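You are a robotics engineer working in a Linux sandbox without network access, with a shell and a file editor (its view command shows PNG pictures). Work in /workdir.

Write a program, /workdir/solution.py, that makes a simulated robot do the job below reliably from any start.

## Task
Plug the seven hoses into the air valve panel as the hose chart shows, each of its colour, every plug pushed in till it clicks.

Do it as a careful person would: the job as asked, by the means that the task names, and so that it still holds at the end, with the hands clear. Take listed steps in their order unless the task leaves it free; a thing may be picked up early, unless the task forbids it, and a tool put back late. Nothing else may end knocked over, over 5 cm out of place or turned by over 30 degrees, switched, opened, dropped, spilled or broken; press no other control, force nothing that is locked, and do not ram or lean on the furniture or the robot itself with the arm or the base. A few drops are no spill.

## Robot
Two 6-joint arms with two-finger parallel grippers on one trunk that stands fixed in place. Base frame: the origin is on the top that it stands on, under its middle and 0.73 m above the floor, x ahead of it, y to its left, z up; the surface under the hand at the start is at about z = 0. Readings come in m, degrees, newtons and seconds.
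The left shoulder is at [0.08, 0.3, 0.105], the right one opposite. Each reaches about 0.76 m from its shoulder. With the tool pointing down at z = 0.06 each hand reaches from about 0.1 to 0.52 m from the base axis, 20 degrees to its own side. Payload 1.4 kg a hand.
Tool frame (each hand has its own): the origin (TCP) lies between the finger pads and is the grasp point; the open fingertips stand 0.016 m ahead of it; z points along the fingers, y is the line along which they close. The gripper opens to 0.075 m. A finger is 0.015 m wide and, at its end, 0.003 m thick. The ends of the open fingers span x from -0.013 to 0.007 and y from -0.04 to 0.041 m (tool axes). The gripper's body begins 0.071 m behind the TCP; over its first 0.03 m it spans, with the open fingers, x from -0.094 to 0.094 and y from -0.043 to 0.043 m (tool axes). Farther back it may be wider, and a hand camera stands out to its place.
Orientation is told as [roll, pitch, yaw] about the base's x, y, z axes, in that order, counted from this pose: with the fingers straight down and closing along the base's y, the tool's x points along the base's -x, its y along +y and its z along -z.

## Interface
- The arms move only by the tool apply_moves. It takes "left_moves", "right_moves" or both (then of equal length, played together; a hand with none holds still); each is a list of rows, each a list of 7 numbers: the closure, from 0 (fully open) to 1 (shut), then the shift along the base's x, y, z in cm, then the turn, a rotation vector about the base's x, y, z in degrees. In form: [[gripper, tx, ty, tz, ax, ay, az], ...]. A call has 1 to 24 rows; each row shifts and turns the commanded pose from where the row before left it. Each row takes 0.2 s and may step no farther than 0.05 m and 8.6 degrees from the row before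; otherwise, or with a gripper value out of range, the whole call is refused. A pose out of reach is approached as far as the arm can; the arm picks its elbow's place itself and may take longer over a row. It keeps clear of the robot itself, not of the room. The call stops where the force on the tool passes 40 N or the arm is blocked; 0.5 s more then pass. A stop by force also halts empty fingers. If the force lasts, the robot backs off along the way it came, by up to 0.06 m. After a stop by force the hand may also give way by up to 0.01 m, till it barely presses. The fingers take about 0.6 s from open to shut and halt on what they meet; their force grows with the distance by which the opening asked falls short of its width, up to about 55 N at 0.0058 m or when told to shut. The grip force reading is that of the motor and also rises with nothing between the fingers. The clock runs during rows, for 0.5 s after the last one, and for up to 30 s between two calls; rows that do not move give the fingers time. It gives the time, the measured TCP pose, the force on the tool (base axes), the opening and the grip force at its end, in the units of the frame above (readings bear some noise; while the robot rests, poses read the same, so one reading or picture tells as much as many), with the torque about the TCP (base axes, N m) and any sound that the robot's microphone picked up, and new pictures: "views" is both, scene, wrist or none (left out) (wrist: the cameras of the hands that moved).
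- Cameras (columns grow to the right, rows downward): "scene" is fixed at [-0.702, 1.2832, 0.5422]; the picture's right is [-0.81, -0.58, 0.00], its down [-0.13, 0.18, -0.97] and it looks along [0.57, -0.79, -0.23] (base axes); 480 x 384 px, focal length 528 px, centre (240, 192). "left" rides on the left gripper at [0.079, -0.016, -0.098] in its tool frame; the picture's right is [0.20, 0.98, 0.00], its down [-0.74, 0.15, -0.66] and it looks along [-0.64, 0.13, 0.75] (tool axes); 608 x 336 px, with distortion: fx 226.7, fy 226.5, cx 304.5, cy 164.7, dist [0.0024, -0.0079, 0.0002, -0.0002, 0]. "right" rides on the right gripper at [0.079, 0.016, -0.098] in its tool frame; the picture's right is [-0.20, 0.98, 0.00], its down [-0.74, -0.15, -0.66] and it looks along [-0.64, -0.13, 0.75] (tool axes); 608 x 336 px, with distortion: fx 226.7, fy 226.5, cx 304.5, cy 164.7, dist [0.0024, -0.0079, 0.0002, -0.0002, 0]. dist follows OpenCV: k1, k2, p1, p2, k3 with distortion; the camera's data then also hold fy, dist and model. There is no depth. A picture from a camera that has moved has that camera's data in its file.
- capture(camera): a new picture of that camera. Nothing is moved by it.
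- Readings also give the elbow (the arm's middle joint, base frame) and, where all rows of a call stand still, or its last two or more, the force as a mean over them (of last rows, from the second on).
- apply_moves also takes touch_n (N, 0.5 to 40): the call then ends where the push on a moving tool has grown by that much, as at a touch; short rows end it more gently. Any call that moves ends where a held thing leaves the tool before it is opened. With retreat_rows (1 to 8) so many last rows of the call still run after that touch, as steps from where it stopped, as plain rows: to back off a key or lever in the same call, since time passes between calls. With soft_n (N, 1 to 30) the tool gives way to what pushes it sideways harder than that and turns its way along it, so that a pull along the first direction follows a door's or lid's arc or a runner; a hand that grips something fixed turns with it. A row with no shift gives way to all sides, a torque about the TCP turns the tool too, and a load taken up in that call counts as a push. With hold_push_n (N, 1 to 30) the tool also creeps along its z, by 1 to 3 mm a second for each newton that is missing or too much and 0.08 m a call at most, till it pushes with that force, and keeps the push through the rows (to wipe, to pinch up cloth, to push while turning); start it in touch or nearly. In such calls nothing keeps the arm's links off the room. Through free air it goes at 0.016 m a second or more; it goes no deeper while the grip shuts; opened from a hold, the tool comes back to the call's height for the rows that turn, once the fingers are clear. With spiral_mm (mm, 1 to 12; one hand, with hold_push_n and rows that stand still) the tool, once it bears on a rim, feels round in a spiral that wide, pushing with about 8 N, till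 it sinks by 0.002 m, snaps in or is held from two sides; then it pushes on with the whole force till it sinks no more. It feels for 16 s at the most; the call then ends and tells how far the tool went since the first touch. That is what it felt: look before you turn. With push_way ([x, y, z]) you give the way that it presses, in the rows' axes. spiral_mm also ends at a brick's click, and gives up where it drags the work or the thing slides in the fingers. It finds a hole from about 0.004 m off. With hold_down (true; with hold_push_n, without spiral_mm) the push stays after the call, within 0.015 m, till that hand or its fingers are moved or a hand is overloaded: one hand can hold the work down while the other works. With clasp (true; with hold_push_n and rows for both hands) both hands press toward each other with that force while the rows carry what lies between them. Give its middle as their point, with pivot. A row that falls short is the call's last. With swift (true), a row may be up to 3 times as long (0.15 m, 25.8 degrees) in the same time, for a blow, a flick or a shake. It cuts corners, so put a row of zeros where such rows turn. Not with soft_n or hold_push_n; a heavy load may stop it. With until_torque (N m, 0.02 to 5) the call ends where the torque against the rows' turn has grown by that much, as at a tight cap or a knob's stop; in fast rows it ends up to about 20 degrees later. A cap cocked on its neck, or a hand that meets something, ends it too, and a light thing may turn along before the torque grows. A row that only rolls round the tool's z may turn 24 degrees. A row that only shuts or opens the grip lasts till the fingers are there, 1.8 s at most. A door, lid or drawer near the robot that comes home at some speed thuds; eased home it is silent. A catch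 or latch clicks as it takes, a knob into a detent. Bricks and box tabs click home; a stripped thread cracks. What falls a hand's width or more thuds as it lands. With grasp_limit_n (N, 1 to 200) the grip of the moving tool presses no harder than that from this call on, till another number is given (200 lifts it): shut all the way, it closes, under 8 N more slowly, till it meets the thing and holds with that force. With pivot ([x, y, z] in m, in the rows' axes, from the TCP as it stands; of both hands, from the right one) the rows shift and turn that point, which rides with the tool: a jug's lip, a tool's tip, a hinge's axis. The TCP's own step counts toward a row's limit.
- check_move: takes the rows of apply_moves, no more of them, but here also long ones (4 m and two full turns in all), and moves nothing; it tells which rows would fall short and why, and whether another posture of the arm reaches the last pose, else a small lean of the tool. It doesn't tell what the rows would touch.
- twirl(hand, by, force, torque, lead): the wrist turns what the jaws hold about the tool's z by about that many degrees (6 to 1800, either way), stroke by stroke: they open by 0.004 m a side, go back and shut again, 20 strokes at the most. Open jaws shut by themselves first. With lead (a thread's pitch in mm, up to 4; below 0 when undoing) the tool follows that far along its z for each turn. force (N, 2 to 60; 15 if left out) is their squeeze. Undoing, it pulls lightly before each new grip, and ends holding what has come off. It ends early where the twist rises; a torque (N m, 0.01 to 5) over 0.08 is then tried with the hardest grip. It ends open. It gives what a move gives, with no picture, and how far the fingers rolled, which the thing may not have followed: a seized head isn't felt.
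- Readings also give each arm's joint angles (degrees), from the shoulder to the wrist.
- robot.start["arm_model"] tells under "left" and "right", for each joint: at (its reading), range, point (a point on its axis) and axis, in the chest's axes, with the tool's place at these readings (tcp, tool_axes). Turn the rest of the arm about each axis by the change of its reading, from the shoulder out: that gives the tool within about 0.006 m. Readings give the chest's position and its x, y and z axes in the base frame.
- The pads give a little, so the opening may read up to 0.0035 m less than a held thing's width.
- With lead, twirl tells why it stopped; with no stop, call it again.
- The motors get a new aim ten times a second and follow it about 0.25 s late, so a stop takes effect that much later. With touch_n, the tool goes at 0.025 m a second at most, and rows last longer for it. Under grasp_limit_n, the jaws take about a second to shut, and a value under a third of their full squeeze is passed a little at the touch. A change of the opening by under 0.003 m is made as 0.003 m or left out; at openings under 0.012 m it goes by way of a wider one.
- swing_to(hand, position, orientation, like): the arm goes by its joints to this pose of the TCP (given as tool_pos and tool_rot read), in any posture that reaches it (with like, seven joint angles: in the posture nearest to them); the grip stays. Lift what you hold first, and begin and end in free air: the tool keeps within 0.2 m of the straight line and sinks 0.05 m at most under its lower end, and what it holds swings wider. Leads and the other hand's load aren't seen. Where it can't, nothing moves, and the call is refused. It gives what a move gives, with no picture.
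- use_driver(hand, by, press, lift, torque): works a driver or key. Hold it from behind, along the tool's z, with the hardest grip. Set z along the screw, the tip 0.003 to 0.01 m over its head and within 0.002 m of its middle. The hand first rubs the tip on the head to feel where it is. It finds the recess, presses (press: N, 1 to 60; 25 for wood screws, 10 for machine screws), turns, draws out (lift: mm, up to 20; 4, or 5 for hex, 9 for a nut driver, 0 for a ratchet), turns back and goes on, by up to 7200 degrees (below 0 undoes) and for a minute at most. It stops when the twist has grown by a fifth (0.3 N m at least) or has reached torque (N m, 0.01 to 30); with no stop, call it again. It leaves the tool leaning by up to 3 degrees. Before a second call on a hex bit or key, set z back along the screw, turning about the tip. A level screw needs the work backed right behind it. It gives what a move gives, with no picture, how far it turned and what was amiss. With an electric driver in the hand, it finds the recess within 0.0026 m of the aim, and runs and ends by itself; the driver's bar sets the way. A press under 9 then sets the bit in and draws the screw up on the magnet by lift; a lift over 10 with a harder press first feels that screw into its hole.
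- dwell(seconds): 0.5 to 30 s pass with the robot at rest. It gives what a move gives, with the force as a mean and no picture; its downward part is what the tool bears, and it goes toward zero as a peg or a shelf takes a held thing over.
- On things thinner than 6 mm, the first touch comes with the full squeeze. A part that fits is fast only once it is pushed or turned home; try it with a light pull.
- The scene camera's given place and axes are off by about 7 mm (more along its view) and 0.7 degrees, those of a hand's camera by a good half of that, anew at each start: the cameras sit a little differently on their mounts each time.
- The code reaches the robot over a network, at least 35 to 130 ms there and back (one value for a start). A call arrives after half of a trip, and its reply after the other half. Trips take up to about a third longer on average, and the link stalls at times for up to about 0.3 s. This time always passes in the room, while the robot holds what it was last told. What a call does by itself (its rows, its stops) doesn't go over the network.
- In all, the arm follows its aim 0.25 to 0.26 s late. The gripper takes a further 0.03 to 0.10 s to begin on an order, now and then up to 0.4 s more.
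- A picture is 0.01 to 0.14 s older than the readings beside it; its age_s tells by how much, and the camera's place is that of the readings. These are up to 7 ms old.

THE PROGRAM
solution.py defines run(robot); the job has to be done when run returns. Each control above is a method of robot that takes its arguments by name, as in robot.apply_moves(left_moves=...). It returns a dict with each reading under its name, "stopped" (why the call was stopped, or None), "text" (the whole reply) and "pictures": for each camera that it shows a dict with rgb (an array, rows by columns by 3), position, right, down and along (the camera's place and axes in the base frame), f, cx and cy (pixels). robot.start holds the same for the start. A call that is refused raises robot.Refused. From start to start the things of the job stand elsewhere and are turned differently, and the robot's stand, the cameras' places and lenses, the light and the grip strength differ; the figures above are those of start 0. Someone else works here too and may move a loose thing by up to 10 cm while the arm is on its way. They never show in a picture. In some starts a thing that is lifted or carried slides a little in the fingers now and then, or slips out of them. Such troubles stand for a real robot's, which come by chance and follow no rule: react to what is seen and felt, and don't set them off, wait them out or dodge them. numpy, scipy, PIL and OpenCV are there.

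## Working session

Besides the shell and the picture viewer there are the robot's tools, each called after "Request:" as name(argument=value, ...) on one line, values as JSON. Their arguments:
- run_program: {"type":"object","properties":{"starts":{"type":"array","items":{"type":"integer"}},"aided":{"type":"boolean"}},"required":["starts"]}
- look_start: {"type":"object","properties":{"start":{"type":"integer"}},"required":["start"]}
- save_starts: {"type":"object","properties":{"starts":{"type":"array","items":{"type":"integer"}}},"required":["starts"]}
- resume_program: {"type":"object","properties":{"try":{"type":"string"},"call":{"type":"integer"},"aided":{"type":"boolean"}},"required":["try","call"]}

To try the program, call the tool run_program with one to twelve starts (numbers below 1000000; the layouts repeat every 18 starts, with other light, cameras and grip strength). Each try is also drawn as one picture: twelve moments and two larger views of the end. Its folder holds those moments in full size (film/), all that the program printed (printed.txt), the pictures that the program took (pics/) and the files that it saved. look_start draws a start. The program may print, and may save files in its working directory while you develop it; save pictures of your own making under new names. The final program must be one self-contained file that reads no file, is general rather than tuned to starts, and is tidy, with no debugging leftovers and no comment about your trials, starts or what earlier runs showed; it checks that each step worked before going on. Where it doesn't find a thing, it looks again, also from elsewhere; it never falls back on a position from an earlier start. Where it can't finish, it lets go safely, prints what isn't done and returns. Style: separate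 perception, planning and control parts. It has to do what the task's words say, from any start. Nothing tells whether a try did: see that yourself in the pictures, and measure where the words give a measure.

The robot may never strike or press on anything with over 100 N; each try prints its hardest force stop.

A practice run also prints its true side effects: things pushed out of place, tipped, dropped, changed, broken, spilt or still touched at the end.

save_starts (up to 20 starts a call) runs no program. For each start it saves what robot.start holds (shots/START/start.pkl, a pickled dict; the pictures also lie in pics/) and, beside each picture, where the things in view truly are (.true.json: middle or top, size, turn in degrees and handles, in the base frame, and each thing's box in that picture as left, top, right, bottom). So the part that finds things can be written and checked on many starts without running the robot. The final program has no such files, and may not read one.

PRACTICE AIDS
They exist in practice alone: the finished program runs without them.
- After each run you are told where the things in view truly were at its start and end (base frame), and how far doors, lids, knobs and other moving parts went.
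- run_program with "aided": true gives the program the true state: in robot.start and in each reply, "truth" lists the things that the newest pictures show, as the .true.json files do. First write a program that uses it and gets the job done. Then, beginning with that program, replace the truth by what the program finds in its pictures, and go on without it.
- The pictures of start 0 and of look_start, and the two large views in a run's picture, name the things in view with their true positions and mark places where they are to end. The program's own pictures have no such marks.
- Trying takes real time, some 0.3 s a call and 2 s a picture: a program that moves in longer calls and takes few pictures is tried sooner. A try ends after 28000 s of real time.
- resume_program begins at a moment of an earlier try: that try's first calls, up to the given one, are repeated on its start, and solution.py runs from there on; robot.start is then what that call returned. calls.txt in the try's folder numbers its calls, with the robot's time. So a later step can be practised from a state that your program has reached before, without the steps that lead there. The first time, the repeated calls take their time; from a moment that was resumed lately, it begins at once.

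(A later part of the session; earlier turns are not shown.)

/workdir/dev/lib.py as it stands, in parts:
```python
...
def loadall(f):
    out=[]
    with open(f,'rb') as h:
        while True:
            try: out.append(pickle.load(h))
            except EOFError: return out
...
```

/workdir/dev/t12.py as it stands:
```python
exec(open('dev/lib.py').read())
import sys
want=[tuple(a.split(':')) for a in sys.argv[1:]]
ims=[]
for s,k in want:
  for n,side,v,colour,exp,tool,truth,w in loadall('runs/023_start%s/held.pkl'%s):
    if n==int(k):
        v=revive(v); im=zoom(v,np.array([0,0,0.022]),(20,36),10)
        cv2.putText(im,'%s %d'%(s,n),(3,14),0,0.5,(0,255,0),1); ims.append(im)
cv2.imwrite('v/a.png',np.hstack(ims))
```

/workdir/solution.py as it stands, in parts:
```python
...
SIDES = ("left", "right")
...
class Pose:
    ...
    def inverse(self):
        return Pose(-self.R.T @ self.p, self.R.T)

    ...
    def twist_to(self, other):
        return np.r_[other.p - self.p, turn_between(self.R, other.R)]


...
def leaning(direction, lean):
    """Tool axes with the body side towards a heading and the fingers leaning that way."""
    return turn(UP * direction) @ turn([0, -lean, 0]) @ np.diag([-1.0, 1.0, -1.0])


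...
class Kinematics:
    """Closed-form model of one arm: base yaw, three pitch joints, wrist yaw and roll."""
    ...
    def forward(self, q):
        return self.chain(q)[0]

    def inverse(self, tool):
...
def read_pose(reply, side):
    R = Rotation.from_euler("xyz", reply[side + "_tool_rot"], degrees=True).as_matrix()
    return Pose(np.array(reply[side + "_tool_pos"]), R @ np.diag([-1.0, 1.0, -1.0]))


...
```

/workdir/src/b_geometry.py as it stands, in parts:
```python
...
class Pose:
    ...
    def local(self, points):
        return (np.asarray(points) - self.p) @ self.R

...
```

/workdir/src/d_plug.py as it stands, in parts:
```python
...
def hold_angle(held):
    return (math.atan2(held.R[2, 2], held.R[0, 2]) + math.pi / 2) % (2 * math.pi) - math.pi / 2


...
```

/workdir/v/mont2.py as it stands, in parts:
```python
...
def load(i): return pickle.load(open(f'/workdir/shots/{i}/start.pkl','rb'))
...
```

View /workdir/v/a.png

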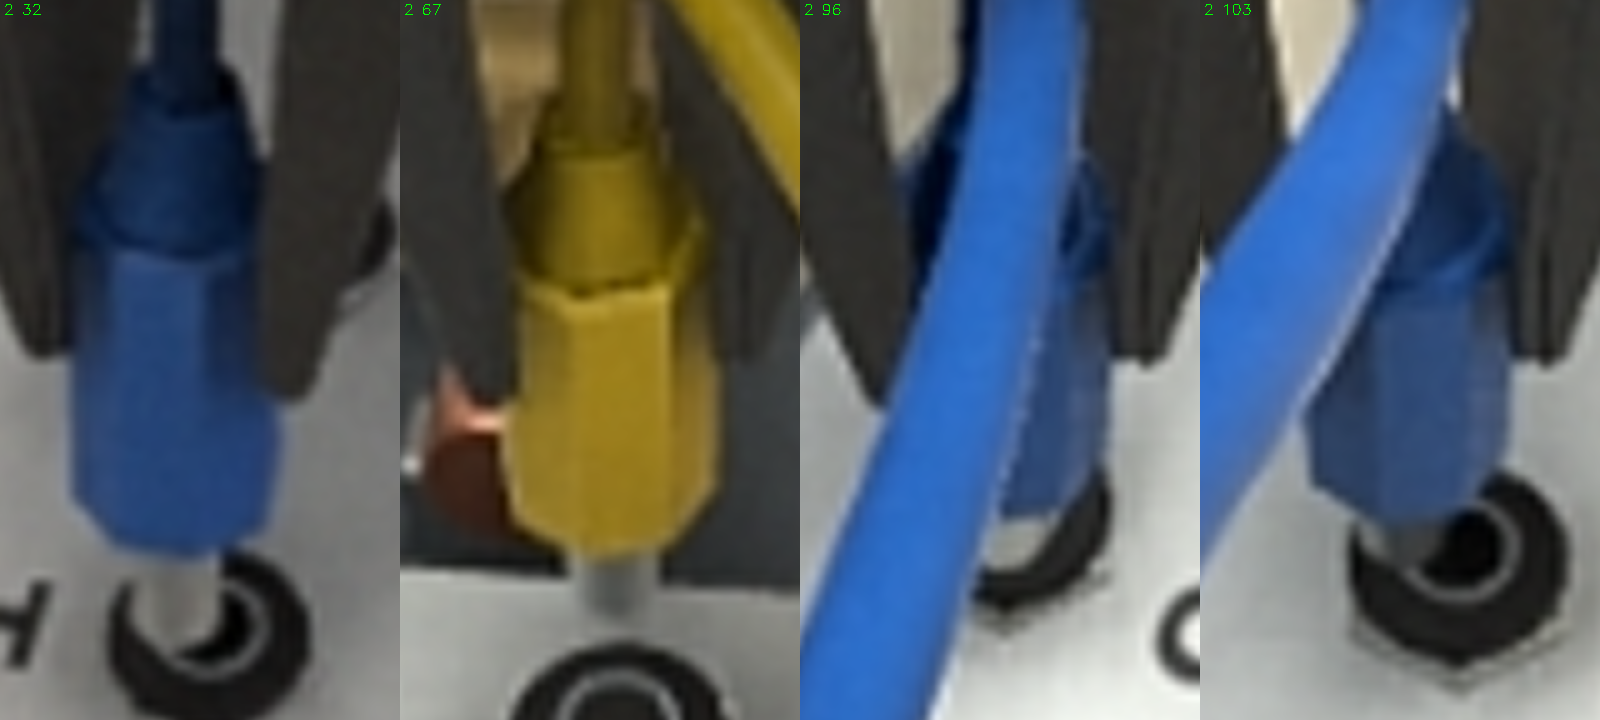

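```bash
cd /workdir; python3 - <<'E'
import json,glob
for f in sorted(glob.glob('shots/2/pics/*true.json'))[:3]:
    d=json.load(open(f))
    d=d if isinstance(d,list) else d.get('things',d)
    for t in d:
        if 'plug' in t['name']: print(f[-22:],t)
E
ls runs/017_start2/pics runs/018_start2/pics runs/014_start2/pics| head -120 | tr '\n' ' '; cat v/p.sh v/show.py
```

```text
ics/000_left.true.json {'name': 'blue hose plug', 'centre': [0.15, 0.158, 0.006], 'size': [0.013, 0.013, 0.046], 'yaw': 160.0, 'tilt': 90, 'foot_top_z': [0.0, 0.013]}
ics/000_left.true.json {'name': 'blue hose plug', 'centre': [0.195, 0.161, 0.006], 'size': [0.013, 0.013, 0.046], 'yaw': 164.0, 'tilt': 90, 'foot_top_z': [0.0, 0.013]}
ics/000_left.true.json {'name': 'blue hose plug', 'centre': [0.209, -0.228, 0.006], 'size': [0.013, 0.013, 0.046], 'yaw': 150.0, 'tilt': 90, 'foot_top_z': [0.0, 0.013]}
ics/000_left.true.json {'name': 'blue hose plug', 'centre': [0.253, -0.239, 0.006], 'size': [0.013, 0.013, 0.046], 'yaw': 138.0, 'tilt': 90, 'foot_top_z': [0.0, 0.013]}
ics/000_left.true.json {'name': 'blue hose plug', 'centre': [0.309, -0.253, 0.006], 'size': [0.013, 0.013, 0.046], 'yaw': 162.0, 'tilt': 90, 'foot_top_z': [0.0, 0.013]}
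ics/000_left.true.json {'name': 'blue hose plug', 'centre': [0.354, -0.254, 0.006], 'size': [0.013, 0.013, 0.046], 'yaw': 150.0, 'tilt': 90, 'foot_top_z': [0.0, 0.013]}
ics/000_left.true.json {'name': 'yellow hose plug', 'centre': [0.281, 0.24, 0.006], 'size': [0.013, 0.013, 0.046], 'yaw': 162.0, 'tilt': 90, 'foot_top_z': [0.0, 0.013]}
ics/000_left.true.json {'name': 'yellow hose plug', 'centre': [0.324, 0.251, 0.006], 'size': [0.013, 0.013, 0.046], 'yaw': 170.0, 'tilt': 90, 'foot_top_z': [0.0, 0.013]}
ics/000_left.true.json {'name': 'yellow hose plug', 'centre': [0.399, -0.247, 0.006], 'size': [0.013, 0.013, 0.046], 'yaw': 136.0, 'tilt': 90, 'foot_top_z': [0.0, 0.013]}
ics/000_left.true.json {'name': 'yellow hose plug', 'centre': [0.442, -0.259, 0.006], 'size': [0.013, 0.013, 0.046], 'yaw': 138.0, 'tilt': 90, 'foot_top_z': [0.0, 0.013]}
cs/000_right.true.json {'name': 'blue hose plug', 'centre': [0.15, 0.158, 0.006], 'size': [0.013, 0.013, 0.046], 'yaw': 160.0, 'tilt': 90, 'foot_top_z': [0.0, 0.013]}
cs/000_right.true.json {'name': 'blue hose plug', 'centre': [0.195, 0.161, 0.006], 'size': [0.013, 0.013, 0.046], 'yaw': 164.0, 'tilt': 90, 'foot_top_z': [0.0, 0.013]}
cs/000_right.true.json {'name': 'blue hose plug', 'centre': [0.209, -0.228, 0.006], 'size': [0.013, 0.013, 0.046], 'yaw': 150.0, 'tilt': 90, 'foot_top_z': [0.0, 0.013]}
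cs/000_right.true.json {'name': 'blue hose plug', 'centre': [0.253, -0.239, 0.006], 'size': [0.013, 0.013, 0.046], 'yaw': 138.0, 'tilt': 90, 'foot_top_z': [0.0, 0.013]}
cs/000_right.true.json {'name': 'blue hose plug', 'centre': [0.309, -0.253, 0.006], 'size': [0.013, 0.013, 0.046], 'yaw': 162.0, 'tilt': 90, 'foot_top_z': [0.0, 0.013]}
cs/000_right.true.json {'name': 'blue hose plug', 'centre': [0.354, -0.254, 0.006], 'size': [0.013, 0.013, 0.046], 'yaw': 150.0, 'tilt': 90, 'foot_top_z': [0.0, 0.013], 'box': [311, -1, 371, 26]}
cs/000_right.true.json {'name': 'yellow hose plug', 'centre': [0.281, 0.24, 0.006], 'size': [0.013, 0.013, 0.046], 'yaw': 162.0, 'tilt': 90, 'foot_top_z': [0.0, 0.013]}
cs/000_right.true.json {'name': 'yellow hose plug', 'centre': [0.324, 0.251, 0.006], 'size': [0.013, 0.013, 0.046], 'yaw': 170.0, 'tilt': 90, 'foot_top_z': [0.0, 0.013]}
cs/000_right.true.json {'name': 'yellow hose plug', 'centre': [0.399, -0.247, 0.006], 'size': [0.013, 0.013, 0.046], 'yaw': 136.0, 'tilt': 90, 'foot_top_z': [0.0, 0.013], 'box': [329, 58, 381, 75]}
cs/000_right.true.json {'name': 'yellow hose plug', 'centre': [0.442, -0.259, 0.006], 'size': [0.013, 0.013, 0.046], 'yaw': 138.0, 'tilt': 90, 'foot_top_z': [0.0, 0.013], 'box': [325, 104, 369, 118]}
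cs/000_scene.true.json {'name': 'blue hose plug', 'centre': [0.15, 0.158, 0.006], 'size': [0.013, 0.013, 0.046], 'yaw': 160.0, 'tilt': 90, 'foot_top_z': [0.0, 0.013], 'box': [187, 212, 204, 220]}
cs/000_scene.true.json {'name': 'blue hose plug', 'centre': [0.195, 0.161, 0.006], 'size': [0.013, 0.013, 0.046], 'yaw': 164.0, 'tilt': 90, 'foot_top_z': [0.0, 0.013], 'box': [193, 196, 210, 204]}
cs/000_scene.true.json {'name': 'blue hose plug', 'centre': [0.209, -0.228, 0.006], 'size': [0.013, 0.013, 0.046], 'yaw': 150.0, 'tilt': 90, 'foot_top_z': [0.0, 0.013], 'box': [337, 243, 354, 255]}
cs/000_scene.true.json {'name': 'blue hose plug', 'centre': [0.253, -0.239, 0.006], 'size': [0.013, 0.013, 0.046], 'yaw': 138.0, 'tilt': 90, 'foot_top_z': [0.0, 0.013], 'box': [346, 228, 362, 240]}
cs/000_scene.true.json {'name': 'blue hose plug', 'centre': [0.309, -0.253, 0.006], 'size': [0.013, 0.013, 0.046], 'yaw': 162.0, 'tilt': 90, 'foot_top_z': [0.0, 0.013], 'box': [356, 212, 374, 221]}
cs/000_scene.true.json {'name': 'blue hose plug', 'centre': [0.354, -0.254, 0.006], 'size': [0.013, 0.013, 0.046], 'yaw': 150.0, 'tilt': 90, 'foot_top_z': [0.0, 0.013], 'box': [361, 197, 379, 205]}
cs/000_scene.true.json {'name': 'yellow hose plug', 'centre': [0.281, 0.24, 0.006], 'size': [0.013, 0.013, 0.046], 'yaw': 162.0, 'tilt': 90, 'foot_top_z': [0.0, 0.013], 'box': [179, 159, 196, 165]}
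cs/000_scene.true.json {'name': 'yellow hose plug', 'centre': [0.324, 0.251, 0.006], 'size': [0.013, 0.013, 0.046], 'yaw': 170.0, 'tilt': 90, 'foot_top_z': [0.0, 0.013], 'box': [182, 145, 199, 150]}
cs/000_scene.true.json {'name': 'yellow hose plug', 'centre': [0.399, -0.247, 0.006], 'size': [0.013, 0.013, 0.046], 'yaw': 136.0, 'tilt': 90, 'foot_top_z': [0.0, 0.013], 'box': [364, 180, 380, 191]}
cs/000_scene.true.json {'name': 'yellow hose plug', 'centre': [0.442, -0.259, 0.006], 'size': [0.013, 0.013, 0.046], 'yaw': 138.0, 'tilt': 90, 'foot_top_z': [0.0, 0.013], 'box': [373, 167, 389, 178]}
runs/014_start2/pics: 033_left.json 033_left.png 036_left.json 036_left.png 039_left.json 039_left.png 041_left.json 041_left.png 043_left.json 043_left.png 045_left.json 045_left.png 048_left.json 048_left.png 050_left.json 050_left.png 052_left.json 052_left.png  runs/017_start2/pics: 067_left.json 067_left.png 074_left.json 074_left.png 082_left.json 082_left.png 090_left.json 090_left.png 098_left.json 098_left.png 106_left.json 106_left.png 115_left.json 115_left.png 117_left.json 117_left.png 119_left.json 119_left.png 121_left.json 121_left.png 123_left.json 123_left.png 126_left.json 126_left.png 128_left.json 128_left.png 130_left.json 130_left.png 132_left.json 132_left.png 137_left.json 137_left.png  runs/018_start2/pics: 138_left.json 138_left.png 143_left.json 143_left.png 145_left.json 145_left.png 149_right.json 149_right.png 151_right.json 151_right.png #!/bin/bash
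# p.sh run ncols scale crop calls... 
r=$(ls -d /workdir/runs/$1* | head -1); nc=$2; sc=$3; crop=$4; shift 4; f=""
for n in "$@"; do p=$(ls $r/p$(printf %04d $n)_*.jpg); if [ "$crop" = "-" ]; then f="$f $p"; else f="$f $p:$crop"; fi; done
python3 /workdir/v/show.py /workdir/v/a.png $nc $sc $f
import cv2,numpy as np,sys
# usage: show.py out ncols scale files...   (wrist pictures are turned upright)
out,nc,sc=sys.argv[1],int(sys.argv[2]),float(sys.argv[3])
ims=[]
for f in sys.argv[4:]:
    crop=None
    if ':' in f: f,c=f.split(':'); crop=list(map(int,c.split(',')))
    im=cv2.imread(f)
    if crop: im=im[crop[1]:crop[3],crop[0]:crop[2]]
    if 'scene' not in f and ('left' in f or 'right' in f): im=im[::-1,::-1]
    im=cv2.resize(im,None,fx=sc,fy=sc,interpolation=cv2.INTER_CUBIC if sc>1 else cv2.INTER_AREA)
    cv2.putText(im,f.split('/')[-1][:-4],(3,12),0,0.45,(0,255,0),1)
    ims.append(im)
h=max(i.shape[0] for i in ims); w=max(i.shape[1] for i in ims)
ims=[np.pad(i,((0,h-i.shape[0]),(0,w-i.shape[1]),(0,0))) for i in ims]
while len(ims)%nc: ims.append(np.zeros_like(ims[0]))
cv2.imwrite(out,np.vstack([np.hstack(ims[k:k+nc]) for k in range(0,len(ims),nc)]))
```

```bash
cd /workdir; python3 dev/t12.py 0:56 10:47 10:89 16:46; cp v/a.png v/b.png; python3 dev/t12.py 2:27 2:62 16:80 10:42; python3 -c "
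import cv2,numpy as np
cv2.imwrite('v/a.png',np.vstack([cv2.imread('v/b.png'),cv2.imread('v/a.png')]))"
```

```text
(no output)
```

View /workdir/v/a.png

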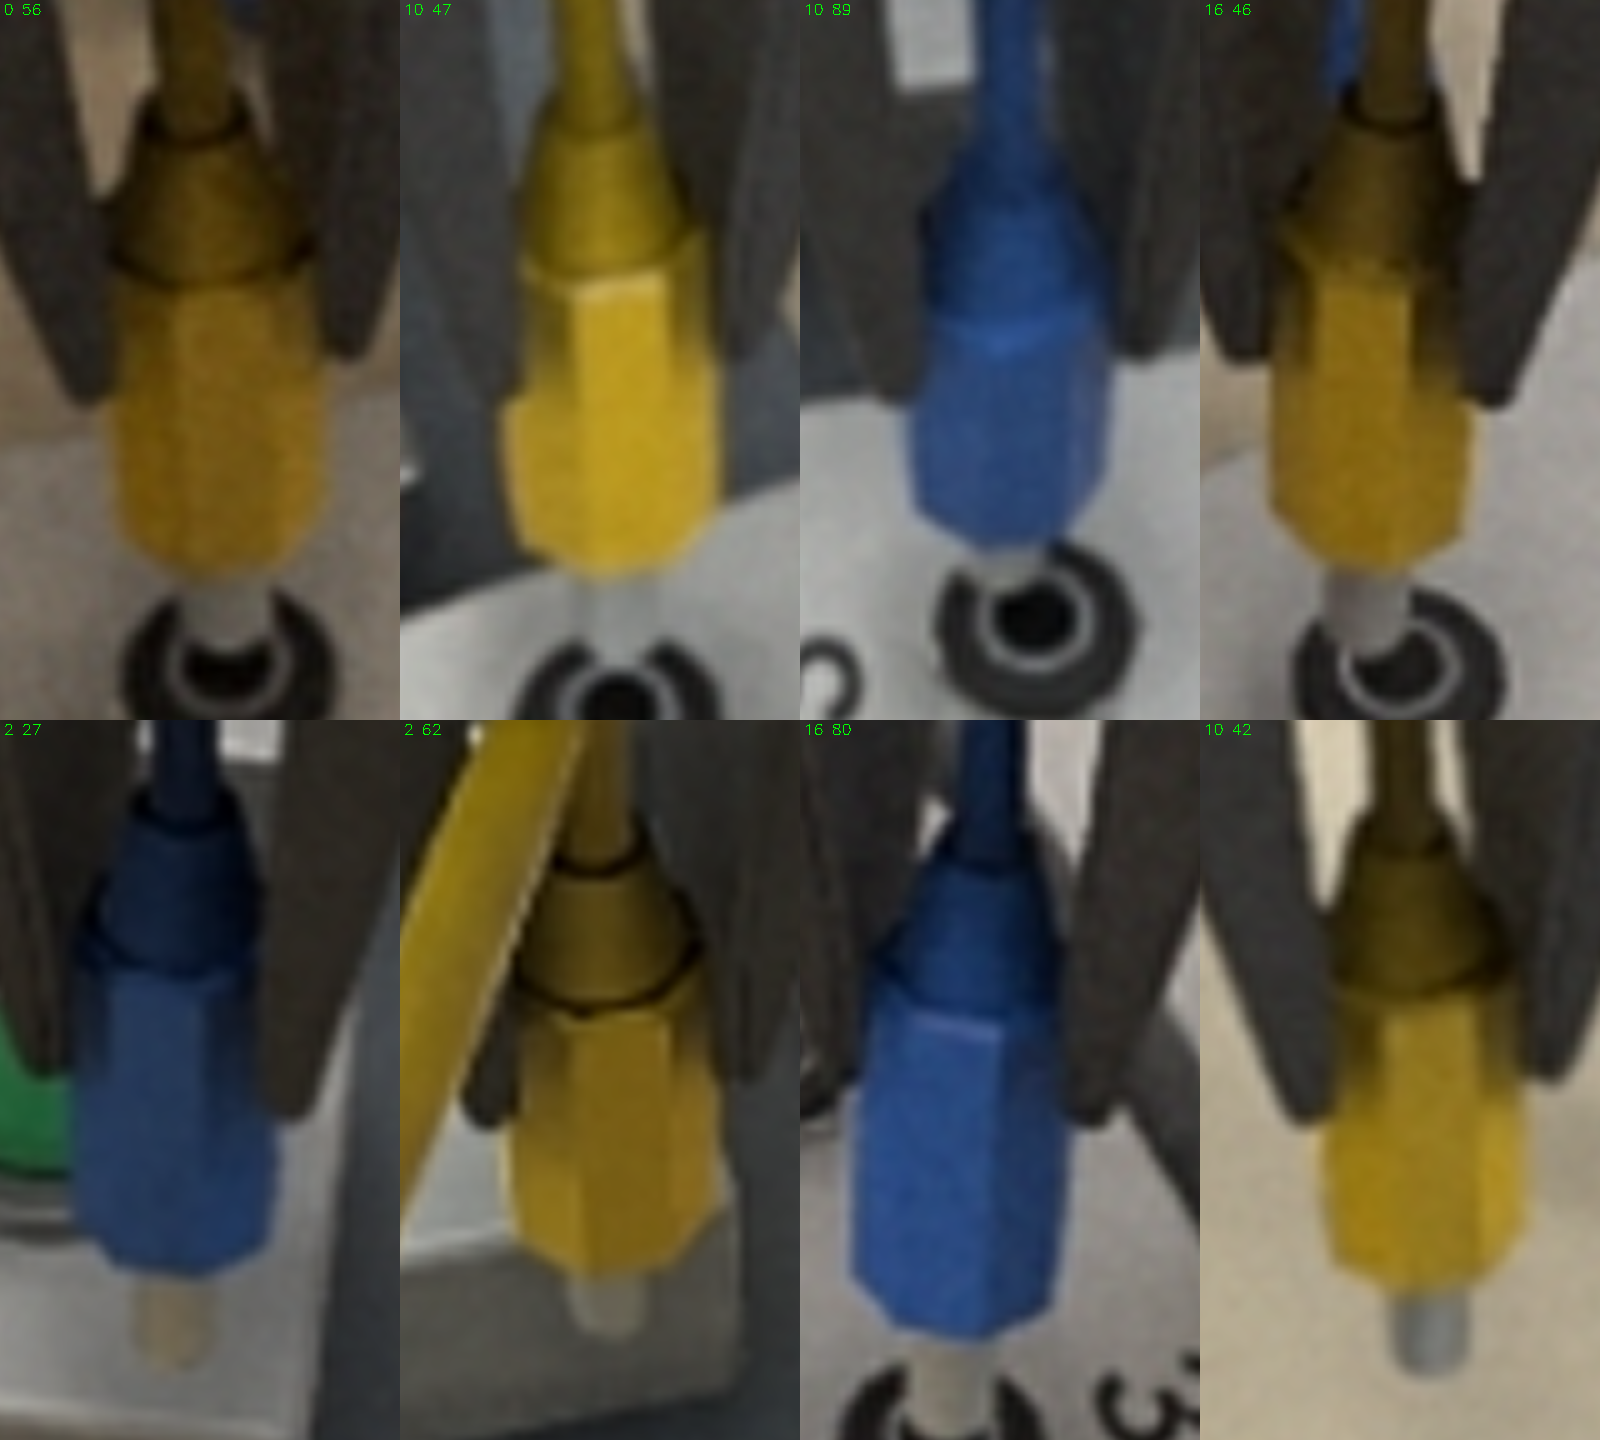

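```bash
cd /workdir; cat > dev/e_fric.py <<'E'
import pickle
def run(robot):
    start=robot.start; out=[]
    kin={s:Kinematics(s,start["arm_model"][s],start["chest position"]) for s in SIDES}
    rng=np.random.default_rng(1)
    q={s:kin[s].inverse(read_pose(start,s)) for s in SIDES}; aim={s:q[s].copy() for s in SIDES}
    def go(paths,rest,tag):
        mv={}
        for s in SIDES:
            rows=[]
            for a in paths[s]:
                t=kin[s].forward(aim[s]).twist_to(kin[s].forward(a)); rows.append([0,*map(float,t[:3]*100),*map(float,np.degrees(t[3:]))]); aim[s]=a
            mv[s+'_moves']=rows+[[0]*7]*rest
        r=robot.apply_moves(**mv)
        out.append((tag,rest,r['time_s'],{s:(aim[s].copy(),kin[s].inverse(read_pose(r,s)),r[s+'_contact_force']) for s in SIDES},r['stopped']))
    for x,y,h in ((0.30,0.16,-1.2),(0.45,0.2,0.3)):
        tgt={s:kin[s].inverse(Pose(np.array([x,y*kin[s].sign,0.14]),leaning(h*kin[s].sign,0.1))) for s in SIDES}
        go({s:[aim[s]+(tgt[s]-aim[s])*k/16 for k in range(1,17)] for s in SIDES},2,'big')
        for k in range(24):
            d={s:rng.uniform(-1,1,6)*(2.6 if k%3==0 else 0.5) for s in SIDES}
            if k%3: d={s:np.abs(d[s])*np.sign(last[s]) for s in SIDES}
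            else: d={s:-np.sign(aim[s]-tgt[s]+1e-3*d[s])*(1+np.abs(d[s])) for s in SIDES}
            last=d
            go({s:[aim[s]+d[s]] for s in SIDES},0,'small')
            if k%2==0: go({s:[aim[s]] for s in SIDES},0,'wait')
    pickle.dump(out,open('fric.pkl','wb'))
E
cat src/*.py dev/e_fric.py > solution.py
```

```text
(no output)
```

Request:
run_program(starts=[2,5])

```text
start 2: the program ran to its end; ended at 66 s after 74 calls; force stops 0; side effects: none; picture: runs/024_start2/film.png
truly, at the start (base frame, m): blue air hose middle [0.168, 0.238, 0.003]; blue hose plug middle [0.15, 0.158, 0.006], turned 160.0 degrees; blue hose plug middle [0.195, 0.161, 0.006], turned 164.0 degrees; blue air hose middle [0.213, -0.31, 0.003]; blue hose plug middle [0.209, -0.228, 0.006], turned 150.0 degrees; blue hose plug middle [0.253, -0.239, 0.006], turned 138.0 degrees; blue air hose middle [0.33, -0.332, 0.003]; blue hose plug middle [0.309, -0.253, 0.006], turned 162.0 degrees; blue hose plug middle [0.354, -0.254, 0.006], turned 150.0 degrees; yellow air hose middle [0.277, 0.346, 0.003]; yellow hose plug middle [0.281, 0.24, 0.006], turned 162.0 degrees; yellow hose plug middle [0.324, 0.251, 0.006], turned 170.0 degrees; yellow air hose middle [0.393, -0.353, 0.003]; yellow hose plug middle [0.399, -0.247, 0.006], turned 136.0 degrees; yellow hose plug middle [0.442, -0.259, 0.006], turned 138.0 degrees; red air hose middle [0.456, 0.354, 0.003]
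truly, at the end (base frame, m): blue air hose middle [0.168, 0.238, 0.003]; blue hose plug middle [0.15, 0.158, 0.006], turned 160.0 degrees; blue hose plug middle [0.195, 0.161, 0.006], turned 164.0 degrees; blue air hose middle [0.213, -0.31, 0.003]; blue hose plug middle [0.209, -0.228, 0.006], turned 150.0 degrees; blue hose plug middle [0.253, -0.239, 0.006], turned 138.0 degrees; blue air hose middle [0.33, -0.332, 0.003]; blue hose plug middle [0.309, -0.253, 0.006], turned 162.0 degrees; blue hose plug middle [0.354, -0.254, 0.006], turned 150.0 degrees; yellow air hose middle [0.277, 0.346, 0.003]; yellow hose plug middle [0.281, 0.24, 0.006], turned 162.0 degrees; yellow hose plug middle [0.324, 0.251, 0.006], turned 170.0 degrees; yellow air hose middle [0.393, -0.353, 0.003]; yellow hose plug middle [0.399, -0.247, 0.006], turned 136.0 degrees; yellow hose plug middle [0.442, -0.259, 0.006], turned 138.0 degrees; red air hose middle [0.456, 0.354, 0.003]

start 5: the program ran to its end; ended at 67 s after 74 calls; force stops 0; side effects: none; picture: runs/024_start5/film.png
truly, at the start (base frame, m): blue hose plug middle [0.195, 0.322, 0.006], turned 132.0 degrees; blue air hose middle [0.165, -0.081, 0.003]; blue hose plug middle [0.115, -0.017, 0.006], turned -174.0 degrees; blue hose plug middle [0.156, 0.001, 0.006], turned 174.0 degrees; blue air hose middle [0.319, -0.227, 0.003]; blue hose plug middle [0.316, -0.146, 0.006], turned 150.0 degrees; blue hose plug middle [0.359, -0.156, 0.006], turned 138.0 degrees; yellow air hose middle [0.328, 0.486, 0.016]; yellow hose plug middle [0.31, 0.384, 0.006], turned 173.0 degrees; yellow hose plug middle [0.335, 0.382, 0.007], turned -173.0 degrees; yellow air hose middle [0.479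, -0.224, 0.003]; yellow hose plug middle [0.452, -0.121, 0.006], turned 154.0 degrees; yellow hose plug middle [0.497, -0.119, 0.006], turned 156.0 degrees; red air hose middle [0.398, 0.458, 0.003]; red hose plug middle [0.41, 0.367, 0.006], turned -176.0 degrees; red hose plug middle [0.452, 0.384, 0.006], turned 179.0 degrees
truly, at the end (base frame, m): blue air hose middle [0.213, 0.402, 0.003]; blue air hose middle [0.165, -0.081, 0.003]; blue hose plug middle [0.115, -0.017, 0.006], turned -174.0 degrees; blue hose plug middle [0.156, 0.001, 0.006], turned 174.0 degrees; blue air hose middle [0.319, -0.227, 0.003]; blue hose plug middle [0.316, -0.146, 0.006], turned 150.0 degrees; blue hose plug middle [0.359, -0.156, 0.006], turned 138.0 degrees; yellow air hose middle [0.328, 0.486, 0.016]; yellow hose plug middle [0.31, 0.384, 0.006], turned 173.0 degrees; yellow hose plug middle [0.335, 0.382, 0.007], turned -173.0 degrees; yellow air hose middle [0.479, -0.224, 0.003]; yellow hose plug middle [0.452, -0.121, 0.006], turned 154.0 degrees; yellow hose plug middle [0.497, -0.119, 0.006], turned 156.0 degrees; red air hose middle [0.398, 0.458, 0.003]; red hose plug middle [0.41, 0.367, 0.006], turned -176.0 degrees; red hose plug middle [0.452, 0.384, 0.006], turned 179.0 degrees
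```

```bash
cd /workdir; cat > dev/t13.py <<'E'
import pickle,numpy as np,sys
np.set_printoptions(suppress=True,precision=2,linewidth=200,floatmode='fixed',sign=' ')
o=pickle.load(open('runs/024_start%s/fric.pkl'%sys.argv[1],'rb')); s=sys.argv[2]
pq=pa=None
for tag,rest,t,d,st in o[:int(sys.argv[3])]:
    a,q,F=d[s]
    if pq is not None: print('%-5s'%tag,'da',a-pa,'dq',q-pq,'lead',a-q)
    pq,pa=q,a
E
python3 dev/t13.py 2 left 74
```

```text
small da [-1.06 -3.34  2.85 -3.33  1.98  1.40] dq [-0.37 -3.35  2.74 -3.10  0.63  0.44] lead [-0.14 -0.79  0.75 -1.01  0.90  0.70]
wait  da [ 0.00  0.00  0.00  0.00  0.00  0.00] dq [-0.08  0.07 -0.08 -0.09  0.32  0.12] lead [-0.06 -0.86  0.82 -0.93  0.58  0.58]
small da [-0.17 -0.29  0.20 -0.05  0.37  0.10] dq [-0.13 -0.03  0.01 -0.04  0.09  0.07] lead [-0.10 -1.12  1.01 -0.93  0.86  0.61]
small da [-0.46 -0.22  0.04 -0.22  0.34  0.47] dq [-0.43 -0.32  0.15 -0.26  0.46  0.18] lead [-0.13 -1.03  0.90 -0.89  0.73  0.90]
wait  da [ 0.00  0.00  0.00  0.00  0.00  0.00] dq [-0.00 -0.13  0.10 -0.09  0.18  0.10] lead [-0.12 -0.90  0.80 -0.81  0.56  0.80]
small da [ 3.39  1.15 -1.21  3.28 -1.73 -2.83] dq [ 2.72 -0.05  0.05  1.16 -0.56 -1.04] lead [ 0.55  0.30 -0.47  1.31 -0.62 -1.00]
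small da [ 0.35  0.32 -0.18  0.29 -0.31 -0.30] dq [ 0.72  0.03  0.02  0.58 -0.24 -0.61] lead [ 0.18  0.59 -0.68  1.01 -0.69 -0.68]
wait  da [ 0.00  0.00  0.00  0.00  0.00  0.00] dq [-0.04 -0.01 -0.00  0.06 -0.26 -0.34] lead [ 0.23  0.60 -0.67  0.95 -0.43 -0.34]
small da [ 0.23  0.49 -0.15  0.22 -0.34 -0.22] dq [ 0.03  0.02 -0.02  0.16 -0.40 -0.17] lead [ 0.42  1.08 -0.80  1.00 -0.36 -0.39]
small da [-3.05  1.40 -1.47 -3.47 -1.90  3.18] dq [-2.04  1.77 -0.77 -1.23 -1.36  1.87] lead [-0.59  0.70 -1.49 -1.24 -0.91  0.92]
wait  da [ 0.00  0.00  0.00  0.00  0.00  0.00] dq [-0.05  0.00 -0.14 -0.72 -0.34  0.71] lead [-0.53  0.70 -1.36 -0.52 -0.57  0.21]
small da [-0.33  0.44 -0.33 -0.34 -0.12  0.18] dq [-0.40  0.42 -0.40 -0.08 -0.28  0.01] lead [-0.47  0.72 -1.28 -0.77 -0.41  0.38]
small da [-0.39  0.13 -0.12 -0.23 -0.15  0.07] dq [-0.22 -0.02  0.01 -0.49  0.03  0.02] lead [-0.64  0.87 -1.41 -0.51 -0.60  0.43]
wait  da [ 0.00  0.00  0.00  0.00  0.00  0.00] dq [-0.09 -0.01  0.01 -0.08 -0.05  0.01] lead [-0.55  0.88 -1.42 -0.43 -0.54  0.42]
small da [ 3.58 -2.34  2.26  3.22  2.26 -2.37] dq [ 2.42 -0.71  0.47  1.14  0.78 -1.15] lead [ 0.62 -0.75  0.37  1.65  0.94 -0.80]
small da [ 0.09 -0.34  0.23  0.13  0.05 -0.13] dq [ 0.09 -0.26  0.16  0.90  0.26 -0.37] lead [ 0.62 -0.83  0.44  0.89  0.73 -0.56]
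wait  da [ 0.00  0.00  0.00  0.00  0.00  0.00] dq [ 0.01 -0.05  0.03  0.03 -0.01 -0.09] lead [ 0.60 -0.78  0.41  0.86  0.74 -0.47]
small da [ 0.47 -0.27  0.29  0.26  0.10 -0.42] dq [ 0.54 -0.19  0.04  0.29  0.31 -0.27] lead [ 0.54 -0.87  0.66  0.83  0.53 -0.62]
small da [-1.03  2.48 -2.07  2.40 -1.13  2.82] dq [-0.30  0.48 -0.15  1.86 -0.16  1.07] lead [-0.20  1.14 -1.25  1.37 -0.45  1.14]
wait  da [ 0.00  0.00  0.00  0.00  0.00  0.00] dq [-0.06  0.20 -0.02  0.49 -0.10  0.51] lead [-0.14  0.94 -1.23  0.88 -0.35  0.63]
small da [-0.31  0.11 -0.27  0.34 -0.11  0.47] dq [-0.17  0.37 -0.36  0.61 -0.04  0.30] lead [-0.29  0.67 -1.13  0.62 -0.42  0.80]
small da [-0.30  0.49 -0.26  0.14 -0.14  0.12] dq [-0.48  0.14  0.03  0.06 -0.18  0.31] lead [-0.11  1.02 -1.42  0.69 -0.38  0.61]
wait  da [ 0.00  0.00  0.00  0.00  0.00  0.00] dq [ 0.00  0.07 -0.05  0.03 -0.08  0.10] lead [-0.11  0.95 -1.36  0.66 -0.30  0.51]
small da [-2.29 -1.30  2.51 -3.11  3.51 -2.02] dq [-2.31 -0.13  0.25 -1.18  1.98 -0.85] lead [-0.09 -0.22  0.90 -1.26  1.23 -0.66]
small da [-0.14 -0.26  0.47 -0.05  0.13 -0.02] dq [-0.13  0.03  0.79 -0.70  0.53 -0.53] lead [-0.10 -0.52  0.59 -0.61  0.83 -0.15]
wait  da [ 0.00  0.00  0.00  0.00  0.00  0.00] dq [ 0.02  0.02 -0.00 -0.10  0.31  0.02] lead [-0.12 -0.54  0.59 -0.51  0.53 -0.17]
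small da [-0.36 -0.23  0.10 -0.21  0.28 -0.25] dq [-0.32 -0.01 -0.02  0.06  0.13 -0.22] lead [-0.17 -0.76  0.72 -0.78  0.68 -0.20]
small da [ 3.42  2.63 -1.91  1.37 -2.78 -3.35] dq [ 2.84  1.26 -0.06  0.12 -1.17 -2.30] lead [ 0.42  0.60 -1.13  0.47 -0.93 -1.25]
wait  da [ 0.00  0.00  0.00  0.00  0.00  0.00] dq [ 0.13  0.23  0.02  0.03 -0.34 -0.88] lead [ 0.29  0.37 -1.15  0.44 -0.58 -0.37]
small da [ 0.45  0.33 -0.31  0.04 -0.05 -0.46] dq [ 0.21  0.07 -0.39  0.01 -0.26 -0.29] lead [ 0.54  0.62 -1.07  0.47 -0.37 -0.54]
small da [ 0.38  0.14 -0.41  0.10 -0.24 -0.24] dq [ 0.49  0.06 -0.01  0.01 -0.23 -0.21] lead [ 0.43  0.70 -1.47  0.56 -0.39 -0.56]
wait  da [ 0.00  0.00  0.00  0.00  0.00  0.00] dq [ 0.03 -0.07 -0.00 -0.06  0.01 -0.07] lead [ 0.41  0.77 -1.47  0.62 -0.40 -0.49]
small da [-1.37 -1.96 -2.79 -1.59 -3.50  3.17] dq [-0.47 -0.17 -2.80 -0.27 -2.72  1.48] lead [-0.49 -1.01 -1.45 -0.70 -1.18  1.20]
small da [-0.33 -0.44 -0.41 -0.46 -0.25  0.16] dq [-0.43 -0.44 -0.41 -0.30 -0.84  0.85] lead [-0.38 -1.01 -1.45 -0.86 -0.59  0.52]
wait  da [ 0.00  0.00  0.00  0.00  0.00  0.00] dq [-0.09 -0.05 -0.08 -0.26 -0.15  0.05] lead [-0.29 -0.97 -1.37 -0.60 -0.44  0.47]
small da [-0.43 -0.12 -0.38 -0.39 -0.03  0.41] dq [-0.61 -0.07 -0.37 -0.29 -0.02  0.16] lead [-0.11 -1.02 -1.38 -0.69 -0.46  0.71]
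big   da [-21.37  32.53 -39.81  12.96   9.91  64.71] dq [-21.30  30.15 -39.39  11.12   8.96  64.69] lead [-0.18  1.36 -1.80  1.14  0.50  0.74]
small da [-1.89 -2.00  2.75  3.48  3.26 -3.42] dq [-1.21 -0.21  1.32  1.35  2.07 -1.08] lead [-0.85 -0.43 -0.37  3.26  1.69 -1.59]
wait  da [ 0.00  0.00  0.00  0.00  0.00  0.00] dq [ 0.01  0.02 -0.03  0.06  0.09  0.01] lead [-0.86 -0.45 -0.34  3.21  1.60 -1.61]
small da [-0.22 -0.05  0.06  0.00  0.08 -0.08] dq [-0.06  0.08 -0.08  0.36  0.03 -0.05] lead [-1.02 -0.57 -0.20  2.84  1.64 -1.64]
small da [-0.12 -0.25  0.10  0.45  0.15 -0.08] dq [-0.27 -0.23  0.75 -0.09 -0.02 -0.16] lead [-0.87 -0.59 -0.85  3.38  1.80 -1.56]
wait  da [ 0.00  0.00  0.00  0.00  0.00  0.00] dq [ 0.01  0.02  0.06  0.05  0.04 -0.09] lead [-0.88 -0.61 -0.91  3.32  1.76 -1.48]
small da [ 1.70  3.30 -1.73 -3.36 -3.24  3.18] dq [ 1.16  2.11 -1.71 -1.35 -1.91  2.30] lead [-0.34  0.58 -0.92  1.31  0.43 -0.59]
small da [ 0.25  0.37 -0.31 -0.33 -0.32  0.13] dq [ 0.06 -0.00  0.04 -0.87 -0.44  0.13] lead [-0.16  0.95 -1.28  1.85  0.54 -0.59]
wait  da [ 0.00  0.00  0.00  0.00  0.00  0.00] dq [ 0.02  0.00 -0.01 -0.12 -0.04  0.02] lead [-0.18  0.95 -1.26  1.97  0.58 -0.61]
small da [ 0.29  0.28 -0.22 -0.41 -0.02  0.20] dq [ 0.35  0.24 -0.08  0.07  0.00  0.26] lead [-0.25  0.98 -1.40  1.49  0.56 -0.67]
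small da [-2.73 -3.33 -2.70  2.63  3.20  1.85] dq [-1.85 -1.15 -0.77  0.06  1.76  1.45] lead [-1.13 -1.20 -3.33  4.06  2.00 -0.27]
wait  da [ 0.00  0.00  0.00  0.00  0.00  0.00] dq [-0.35 -0.70 -0.38  0.27  0.59  0.49] lead [-0.79 -0.50 -2.95  3.79  1.42 -0.76]
small da [-0.30 -0.15 -0.04  0.07  0.38  0.47] dq [-0.02 -0.00 -0.53  0.31  0.59  0.56] lead [-1.06 -0.64 -2.47  3.55  1.20 -0.86]
small da [-0.30 -0.02 -0.11  0.11  0.25  0.40] dq [-0.38 -0.00 -0.09  0.06 -0.06  0.22] lead [-0.99 -0.66 -2.49  3.60  1.51 -0.67]
wait  da [ 0.00  0.00  0.00  0.00  0.00  0.00] dq [ 0.02 -0.08  0.09 -0.09  0.07  0.11] lead [-1.00 -0.59 -2.59  3.70  1.44 -0.78]
small da [ 2.63  1.17  2.18 -2.11 -3.33 -3.40] dq [ 1.61  0.10  0.38 -0.33 -1.85 -2.06] lead [ 0.02  0.49 -0.79  1.91 -0.03 -2.12]
small da [ 0.10  0.15  0.47 -0.33 -0.11 -0.46] dq [ 0.35 -0.09  0.51 -0.60 -0.73 -0.95] lead [-0.23  0.73 -0.82  2.18  0.59 -1.64]
wait  da [ 0.00  0.00  0.00  0.00  0.00  0.00] dq [-0.02  0.10 -0.13  0.06 -0.16 -0.22] lead [-0.20  0.63 -0.69  2.13  0.75 -1.42]
small da [ 0.18  0.06  0.08 -0.21 -0.19 -0.01] dq [ 0.20 -0.03  0.19 -0.24  0.05 -0.01] lead [-0.22  0.72 -0.80  2.16  0.51 -1.42]
small da [ 1.14  2.56 -1.74  1.32 -2.92  2.57] dq [ 1.12  1.80 -0.41  0.27 -2.22  1.34] lead [-0.20  1.48 -2.13  3.21 -0.19 -0.19]
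wait  da [ 0.00  0.00  0.00  0.00  0.00  0.00] dq [ 0.04  0.28 -0.12  0.15 -0.61  0.46] lead [-0.24  1.21 -2.01  3.07  0.42 -0.66]
small da [ 0.22  0.06 -0.08  0.42 -0.36  0.28] dq [ 0.03 -0.00  0.02 -0.01 -0.32  0.44] lead [-0.05  1.26 -2.11  3.49  0.39 -0.81]
small da [ 0.05  0.43 -0.50  0.34 -0.22  0.11] dq [ 0.19  0.13 -0.36  0.45 -0.02 -0.00] lead [-0.18  1.56 -2.24  3.38  0.19 -0.71]
wait  da [ 0.00  0.00  0.00  0.00  0.00  0.00] dq [ 0.02 -0.01  0.04 -0.03  0.01  0.12] lead [-0.20  1.57 -2.28  3.41  0.18 -0.83]
small da [-2.09 -2.16  2.59 -2.19  1.66 -2.58] dq [-1.54 -0.22  0.42 -0.37  0.31 -1.76] lead [-0.75 -0.37 -0.11  1.58  1.52 -1.65]
small da [-0.39 -0.08  0.24 -0.48  0.21 -0.28] dq [-0.11  0.12  0.58 -0.55  0.24 -0.21] lead [-1.03 -0.58 -0.46  1.65  1.49 -1.72]
wait  da [ 0.00  0.00  0.00  0.00  0.00  0.00] dq [-0.04 -0.05  0.07 -0.11  0.05 -0.04] lead [-0.99 -0.53 -0.52  1.76  1.45 -1.67]
small da [-0.29 -0.06  0.28 -0.43  0.37 -0.36] dq [-0.40  0.02 -0.01 -0.36  0.17 -0.32] lead [-0.88 -0.61 -0.24  1.69  1.65 -1.71]
small da [ 3.16 -1.97 -2.27  2.28  1.73  3.15] dq [ 2.48 -0.85 -0.68  0.62  1.52  1.50] lead [-0.19 -1.74 -1.83  3.35  1.86 -0.07]
wait  da [ 0.00  0.00  0.00  0.00  0.00  0.00] dq [ 0.25 -0.30 -0.46  0.49  0.35  0.52] lead [-0.44 -1.44 -1.37  2.86  1.50 -0.59]
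small da [ 0.39 -0.23 -0.09  0.02  0.03  0.37] dq [ 0.08 -0.57  0.21 -0.18 -0.08  0.35] lead [-0.14 -1.10 -1.67  3.06  1.61 -0.57]
small da [ 0.09 -0.19 -0.17  0.11  0.23  0.37] dq [ 0.21 -0.31 -0.11  0.10  0.28  0.48] lead [-0.26 -0.98 -1.74  3.07  1.57 -0.68]
wait  da [ 0.00  0.00  0.00  0.00  0.00  0.00] dq [ 0.04 -0.07 -0.02 -0.02  0.21  0.13] lead [-0.30 -0.91 -1.71  3.09  1.36 -0.80]
small da [-3.26  3.09  2.12 -1.91 -2.14 -1.39] dq [-2.86  0.41  0.37 -0.41 -1.14 -0.51] lead [-0.70  1.78  0.03  1.59  0.36 -1.69]
small da [-0.32  0.32  0.20 -0.14 -0.14 -0.29] dq [-0.24  0.89  0.26 -0.38 -0.31 -0.38] lead [-0.79  1.21 -0.03  1.83  0.52 -1.59]
wait  da [ 0.00  0.00  0.00  0.00  0.00  0.00] dq [-0.03  0.16  0.00 -0.03  0.02 -0.12] lead [-0.76  1.05 -0.04  1.85  0.50 -1.47]
small da [-0.02  0.37  0.02 -0.04 -0.00 -0.29] dq [ 0.02  0.51 -0.05  0.03  0.03 -0.16] lead [-0.80  0.91  0.04  1.78  0.47 -1.61]
```

```bash
cd /workdir; cat > dev/t14.py <<'E'
exec(open('dev/lib.py').read())
# ground truth hold angle for each upright hold
out=[]
for f in sorted(glob.glob('runs/023_*/held.pkl')):
    groups=[]; last=None
    for rec in loadall(f):
        n,side,v,colour,exp,tool,truth,w=rec
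        up=abs(hold_angle(exp)-1.45)<0.5
        if up!=last: groups.append([])
        last=up; groups[-1].append(rec)
    for g in groups:
        rows=[]
        for n,side,v,colour,exp,tool,truth,w in g:
            P=[t for t in truth if t['name']==colour+' hose plug']
            t=min(P,key=lambda t:np.linalg.norm(np.array(t['centre'])-(tool@exp).p))
            rows.append((tool,t['tilt'],np.array(t['centre'])))
        e0=math.degrees(hold_angle(g[0][4])); phis=np.arange(e0-25,e0+25,0.25)
        err=[sum((math.degrees(math.acos(abs((T.R@[math.cos(p),0,math.sin(p)])[2])))-t)**2 for T,t,c in rows) for p in np.radians(phis)]
        phi=phis[np.argmin(err)]; a=np.array([math.cos(math.radians(phi)),0,math.sin(math.radians(phi))])
        print(f.split('/')[1],[r[0] for r in g],g[0][3],g[0][1],'phi %.1f rms %.1f'%(phi,math.sqrt(min(err)/len(rows))),'centre',[(T.local(c)-0.003*a).round(4)*1000 for T,t,c in rows][:3])
        out+=[(f.split('/')[1][9:],rec,phi,T.local(c)-0.003*a) for rec,(T,t,c) in zip(g,rows)]
pickle.dump(out,open('dev/heldset.pkl','wb'))
E
python3 dev/t14.py
```

```text
023_start0 [16] blue right phi 170.2 rms 0.0 centre [array([-11.7,  -2.7,  14.6])]
023_start0 [22, 24, 27] blue right phi 74.0 rms 0.2 centre [array([ 3.9, -0.1, 18.2]), array([ 4.6,  1.1, 17.9]), array([ 2.7,  0.4, 19.1])]
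023_start0 [45] yellow right phi -1.3 rms 0.0 centre [array([ 9.5, -0.8,  9.6])]
023_start0 [51, 53, 56] yellow right phi 81.3 rms 0.3 centre [array([ 2.4, -1.4, 19.3]), array([ 0.8, -0.3, 18.6]), array([ 2.4, -0.9, 19.4])]
023_start10 [22, 36] blue right phi -1.2 rms 1.0 centre [array([16.3,  0.2, 11.1]), array([ 9.9,  1.5, 11.1])]
023_start10 [42, 44, 47, 54] yellow right phi 76.8 rms 0.5 centre [array([ 2.2,  0.9, 20.2]), array([ 1.5,  1. , 20.1]), array([ 1.3, -1. , 19.9])]
023_start10 [78] blue right phi -1.5 rms 0.1 centre [array([11.5,  3.1, 12.9])]
023_start10 [84, 86, 89] blue right phi 90.8 rms 0.2 centre [array([ 0.9,  2. , 22.3]), array([ 1.2,  0.8, 22.2]), array([-0.1, -0.2, 21. ])]
023_start16 [17, 35] blue left phi -0.0 rms 0.9 centre [array([ 7.2, -5.4, 12. ]), array([11. , -2. ,  8.1])]
023_start16 [41, 43, 46] yellow left phi 76.3 rms 0.1 centre [array([ 3.4, -2. , 18.9]), array([ 2.6, -3.3, 18.7]), array([ 1.6, -1.4, 19.4])]
023_start16 [68] blue left phi 2.5 rms 0.0 centre [array([14.4, -1.4,  9.7])]
023_start16 [74, 76, 80] blue left phi 71.8 rms 0.1 centre [array([ 8.3, -2.5, 19. ]), array([ 7.5, -3. , 18.7]), array([ 3.7,  2.1, 19.6])]
023_start2 [21] blue left phi 170.9 rms 0.0 centre [array([-10.3,  -1.5,  13.3])]
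023_start2 [27, 29, 32] blue left phi 78.2 rms 0.2 centre [array([ 3.5, -1.4, 17.1]), array([ 3.6, -1.8, 16.9]), array([ 3.7, -2.7, 18.1])]
023_start2 [56] yellow right phi 170.1 rms 0.1 centre [array([-8.9,  1.4, 14.8])]
023_start2 [62, 64, 67] yellow right phi 84.8 rms 0.3 centre [array([ 2. ,  0.6, 18.8]), array([ 3. ,  0.3, 19. ]), array([ 3.2, -1.4, 19.2])]
023_start2 [85] blue right phi 170.2 rms 0.0 centre [array([-8.8, -0.6, 15.2])]
023_start2 [91, 93, 96, 103, 111] blue right phi 90.5 rms 0.2 centre [array([ 1.3,  1.1, 18.2]), array([ 1.8,  1.2, 18. ]), array([ 0.3,  0.1, 18.3])]
```

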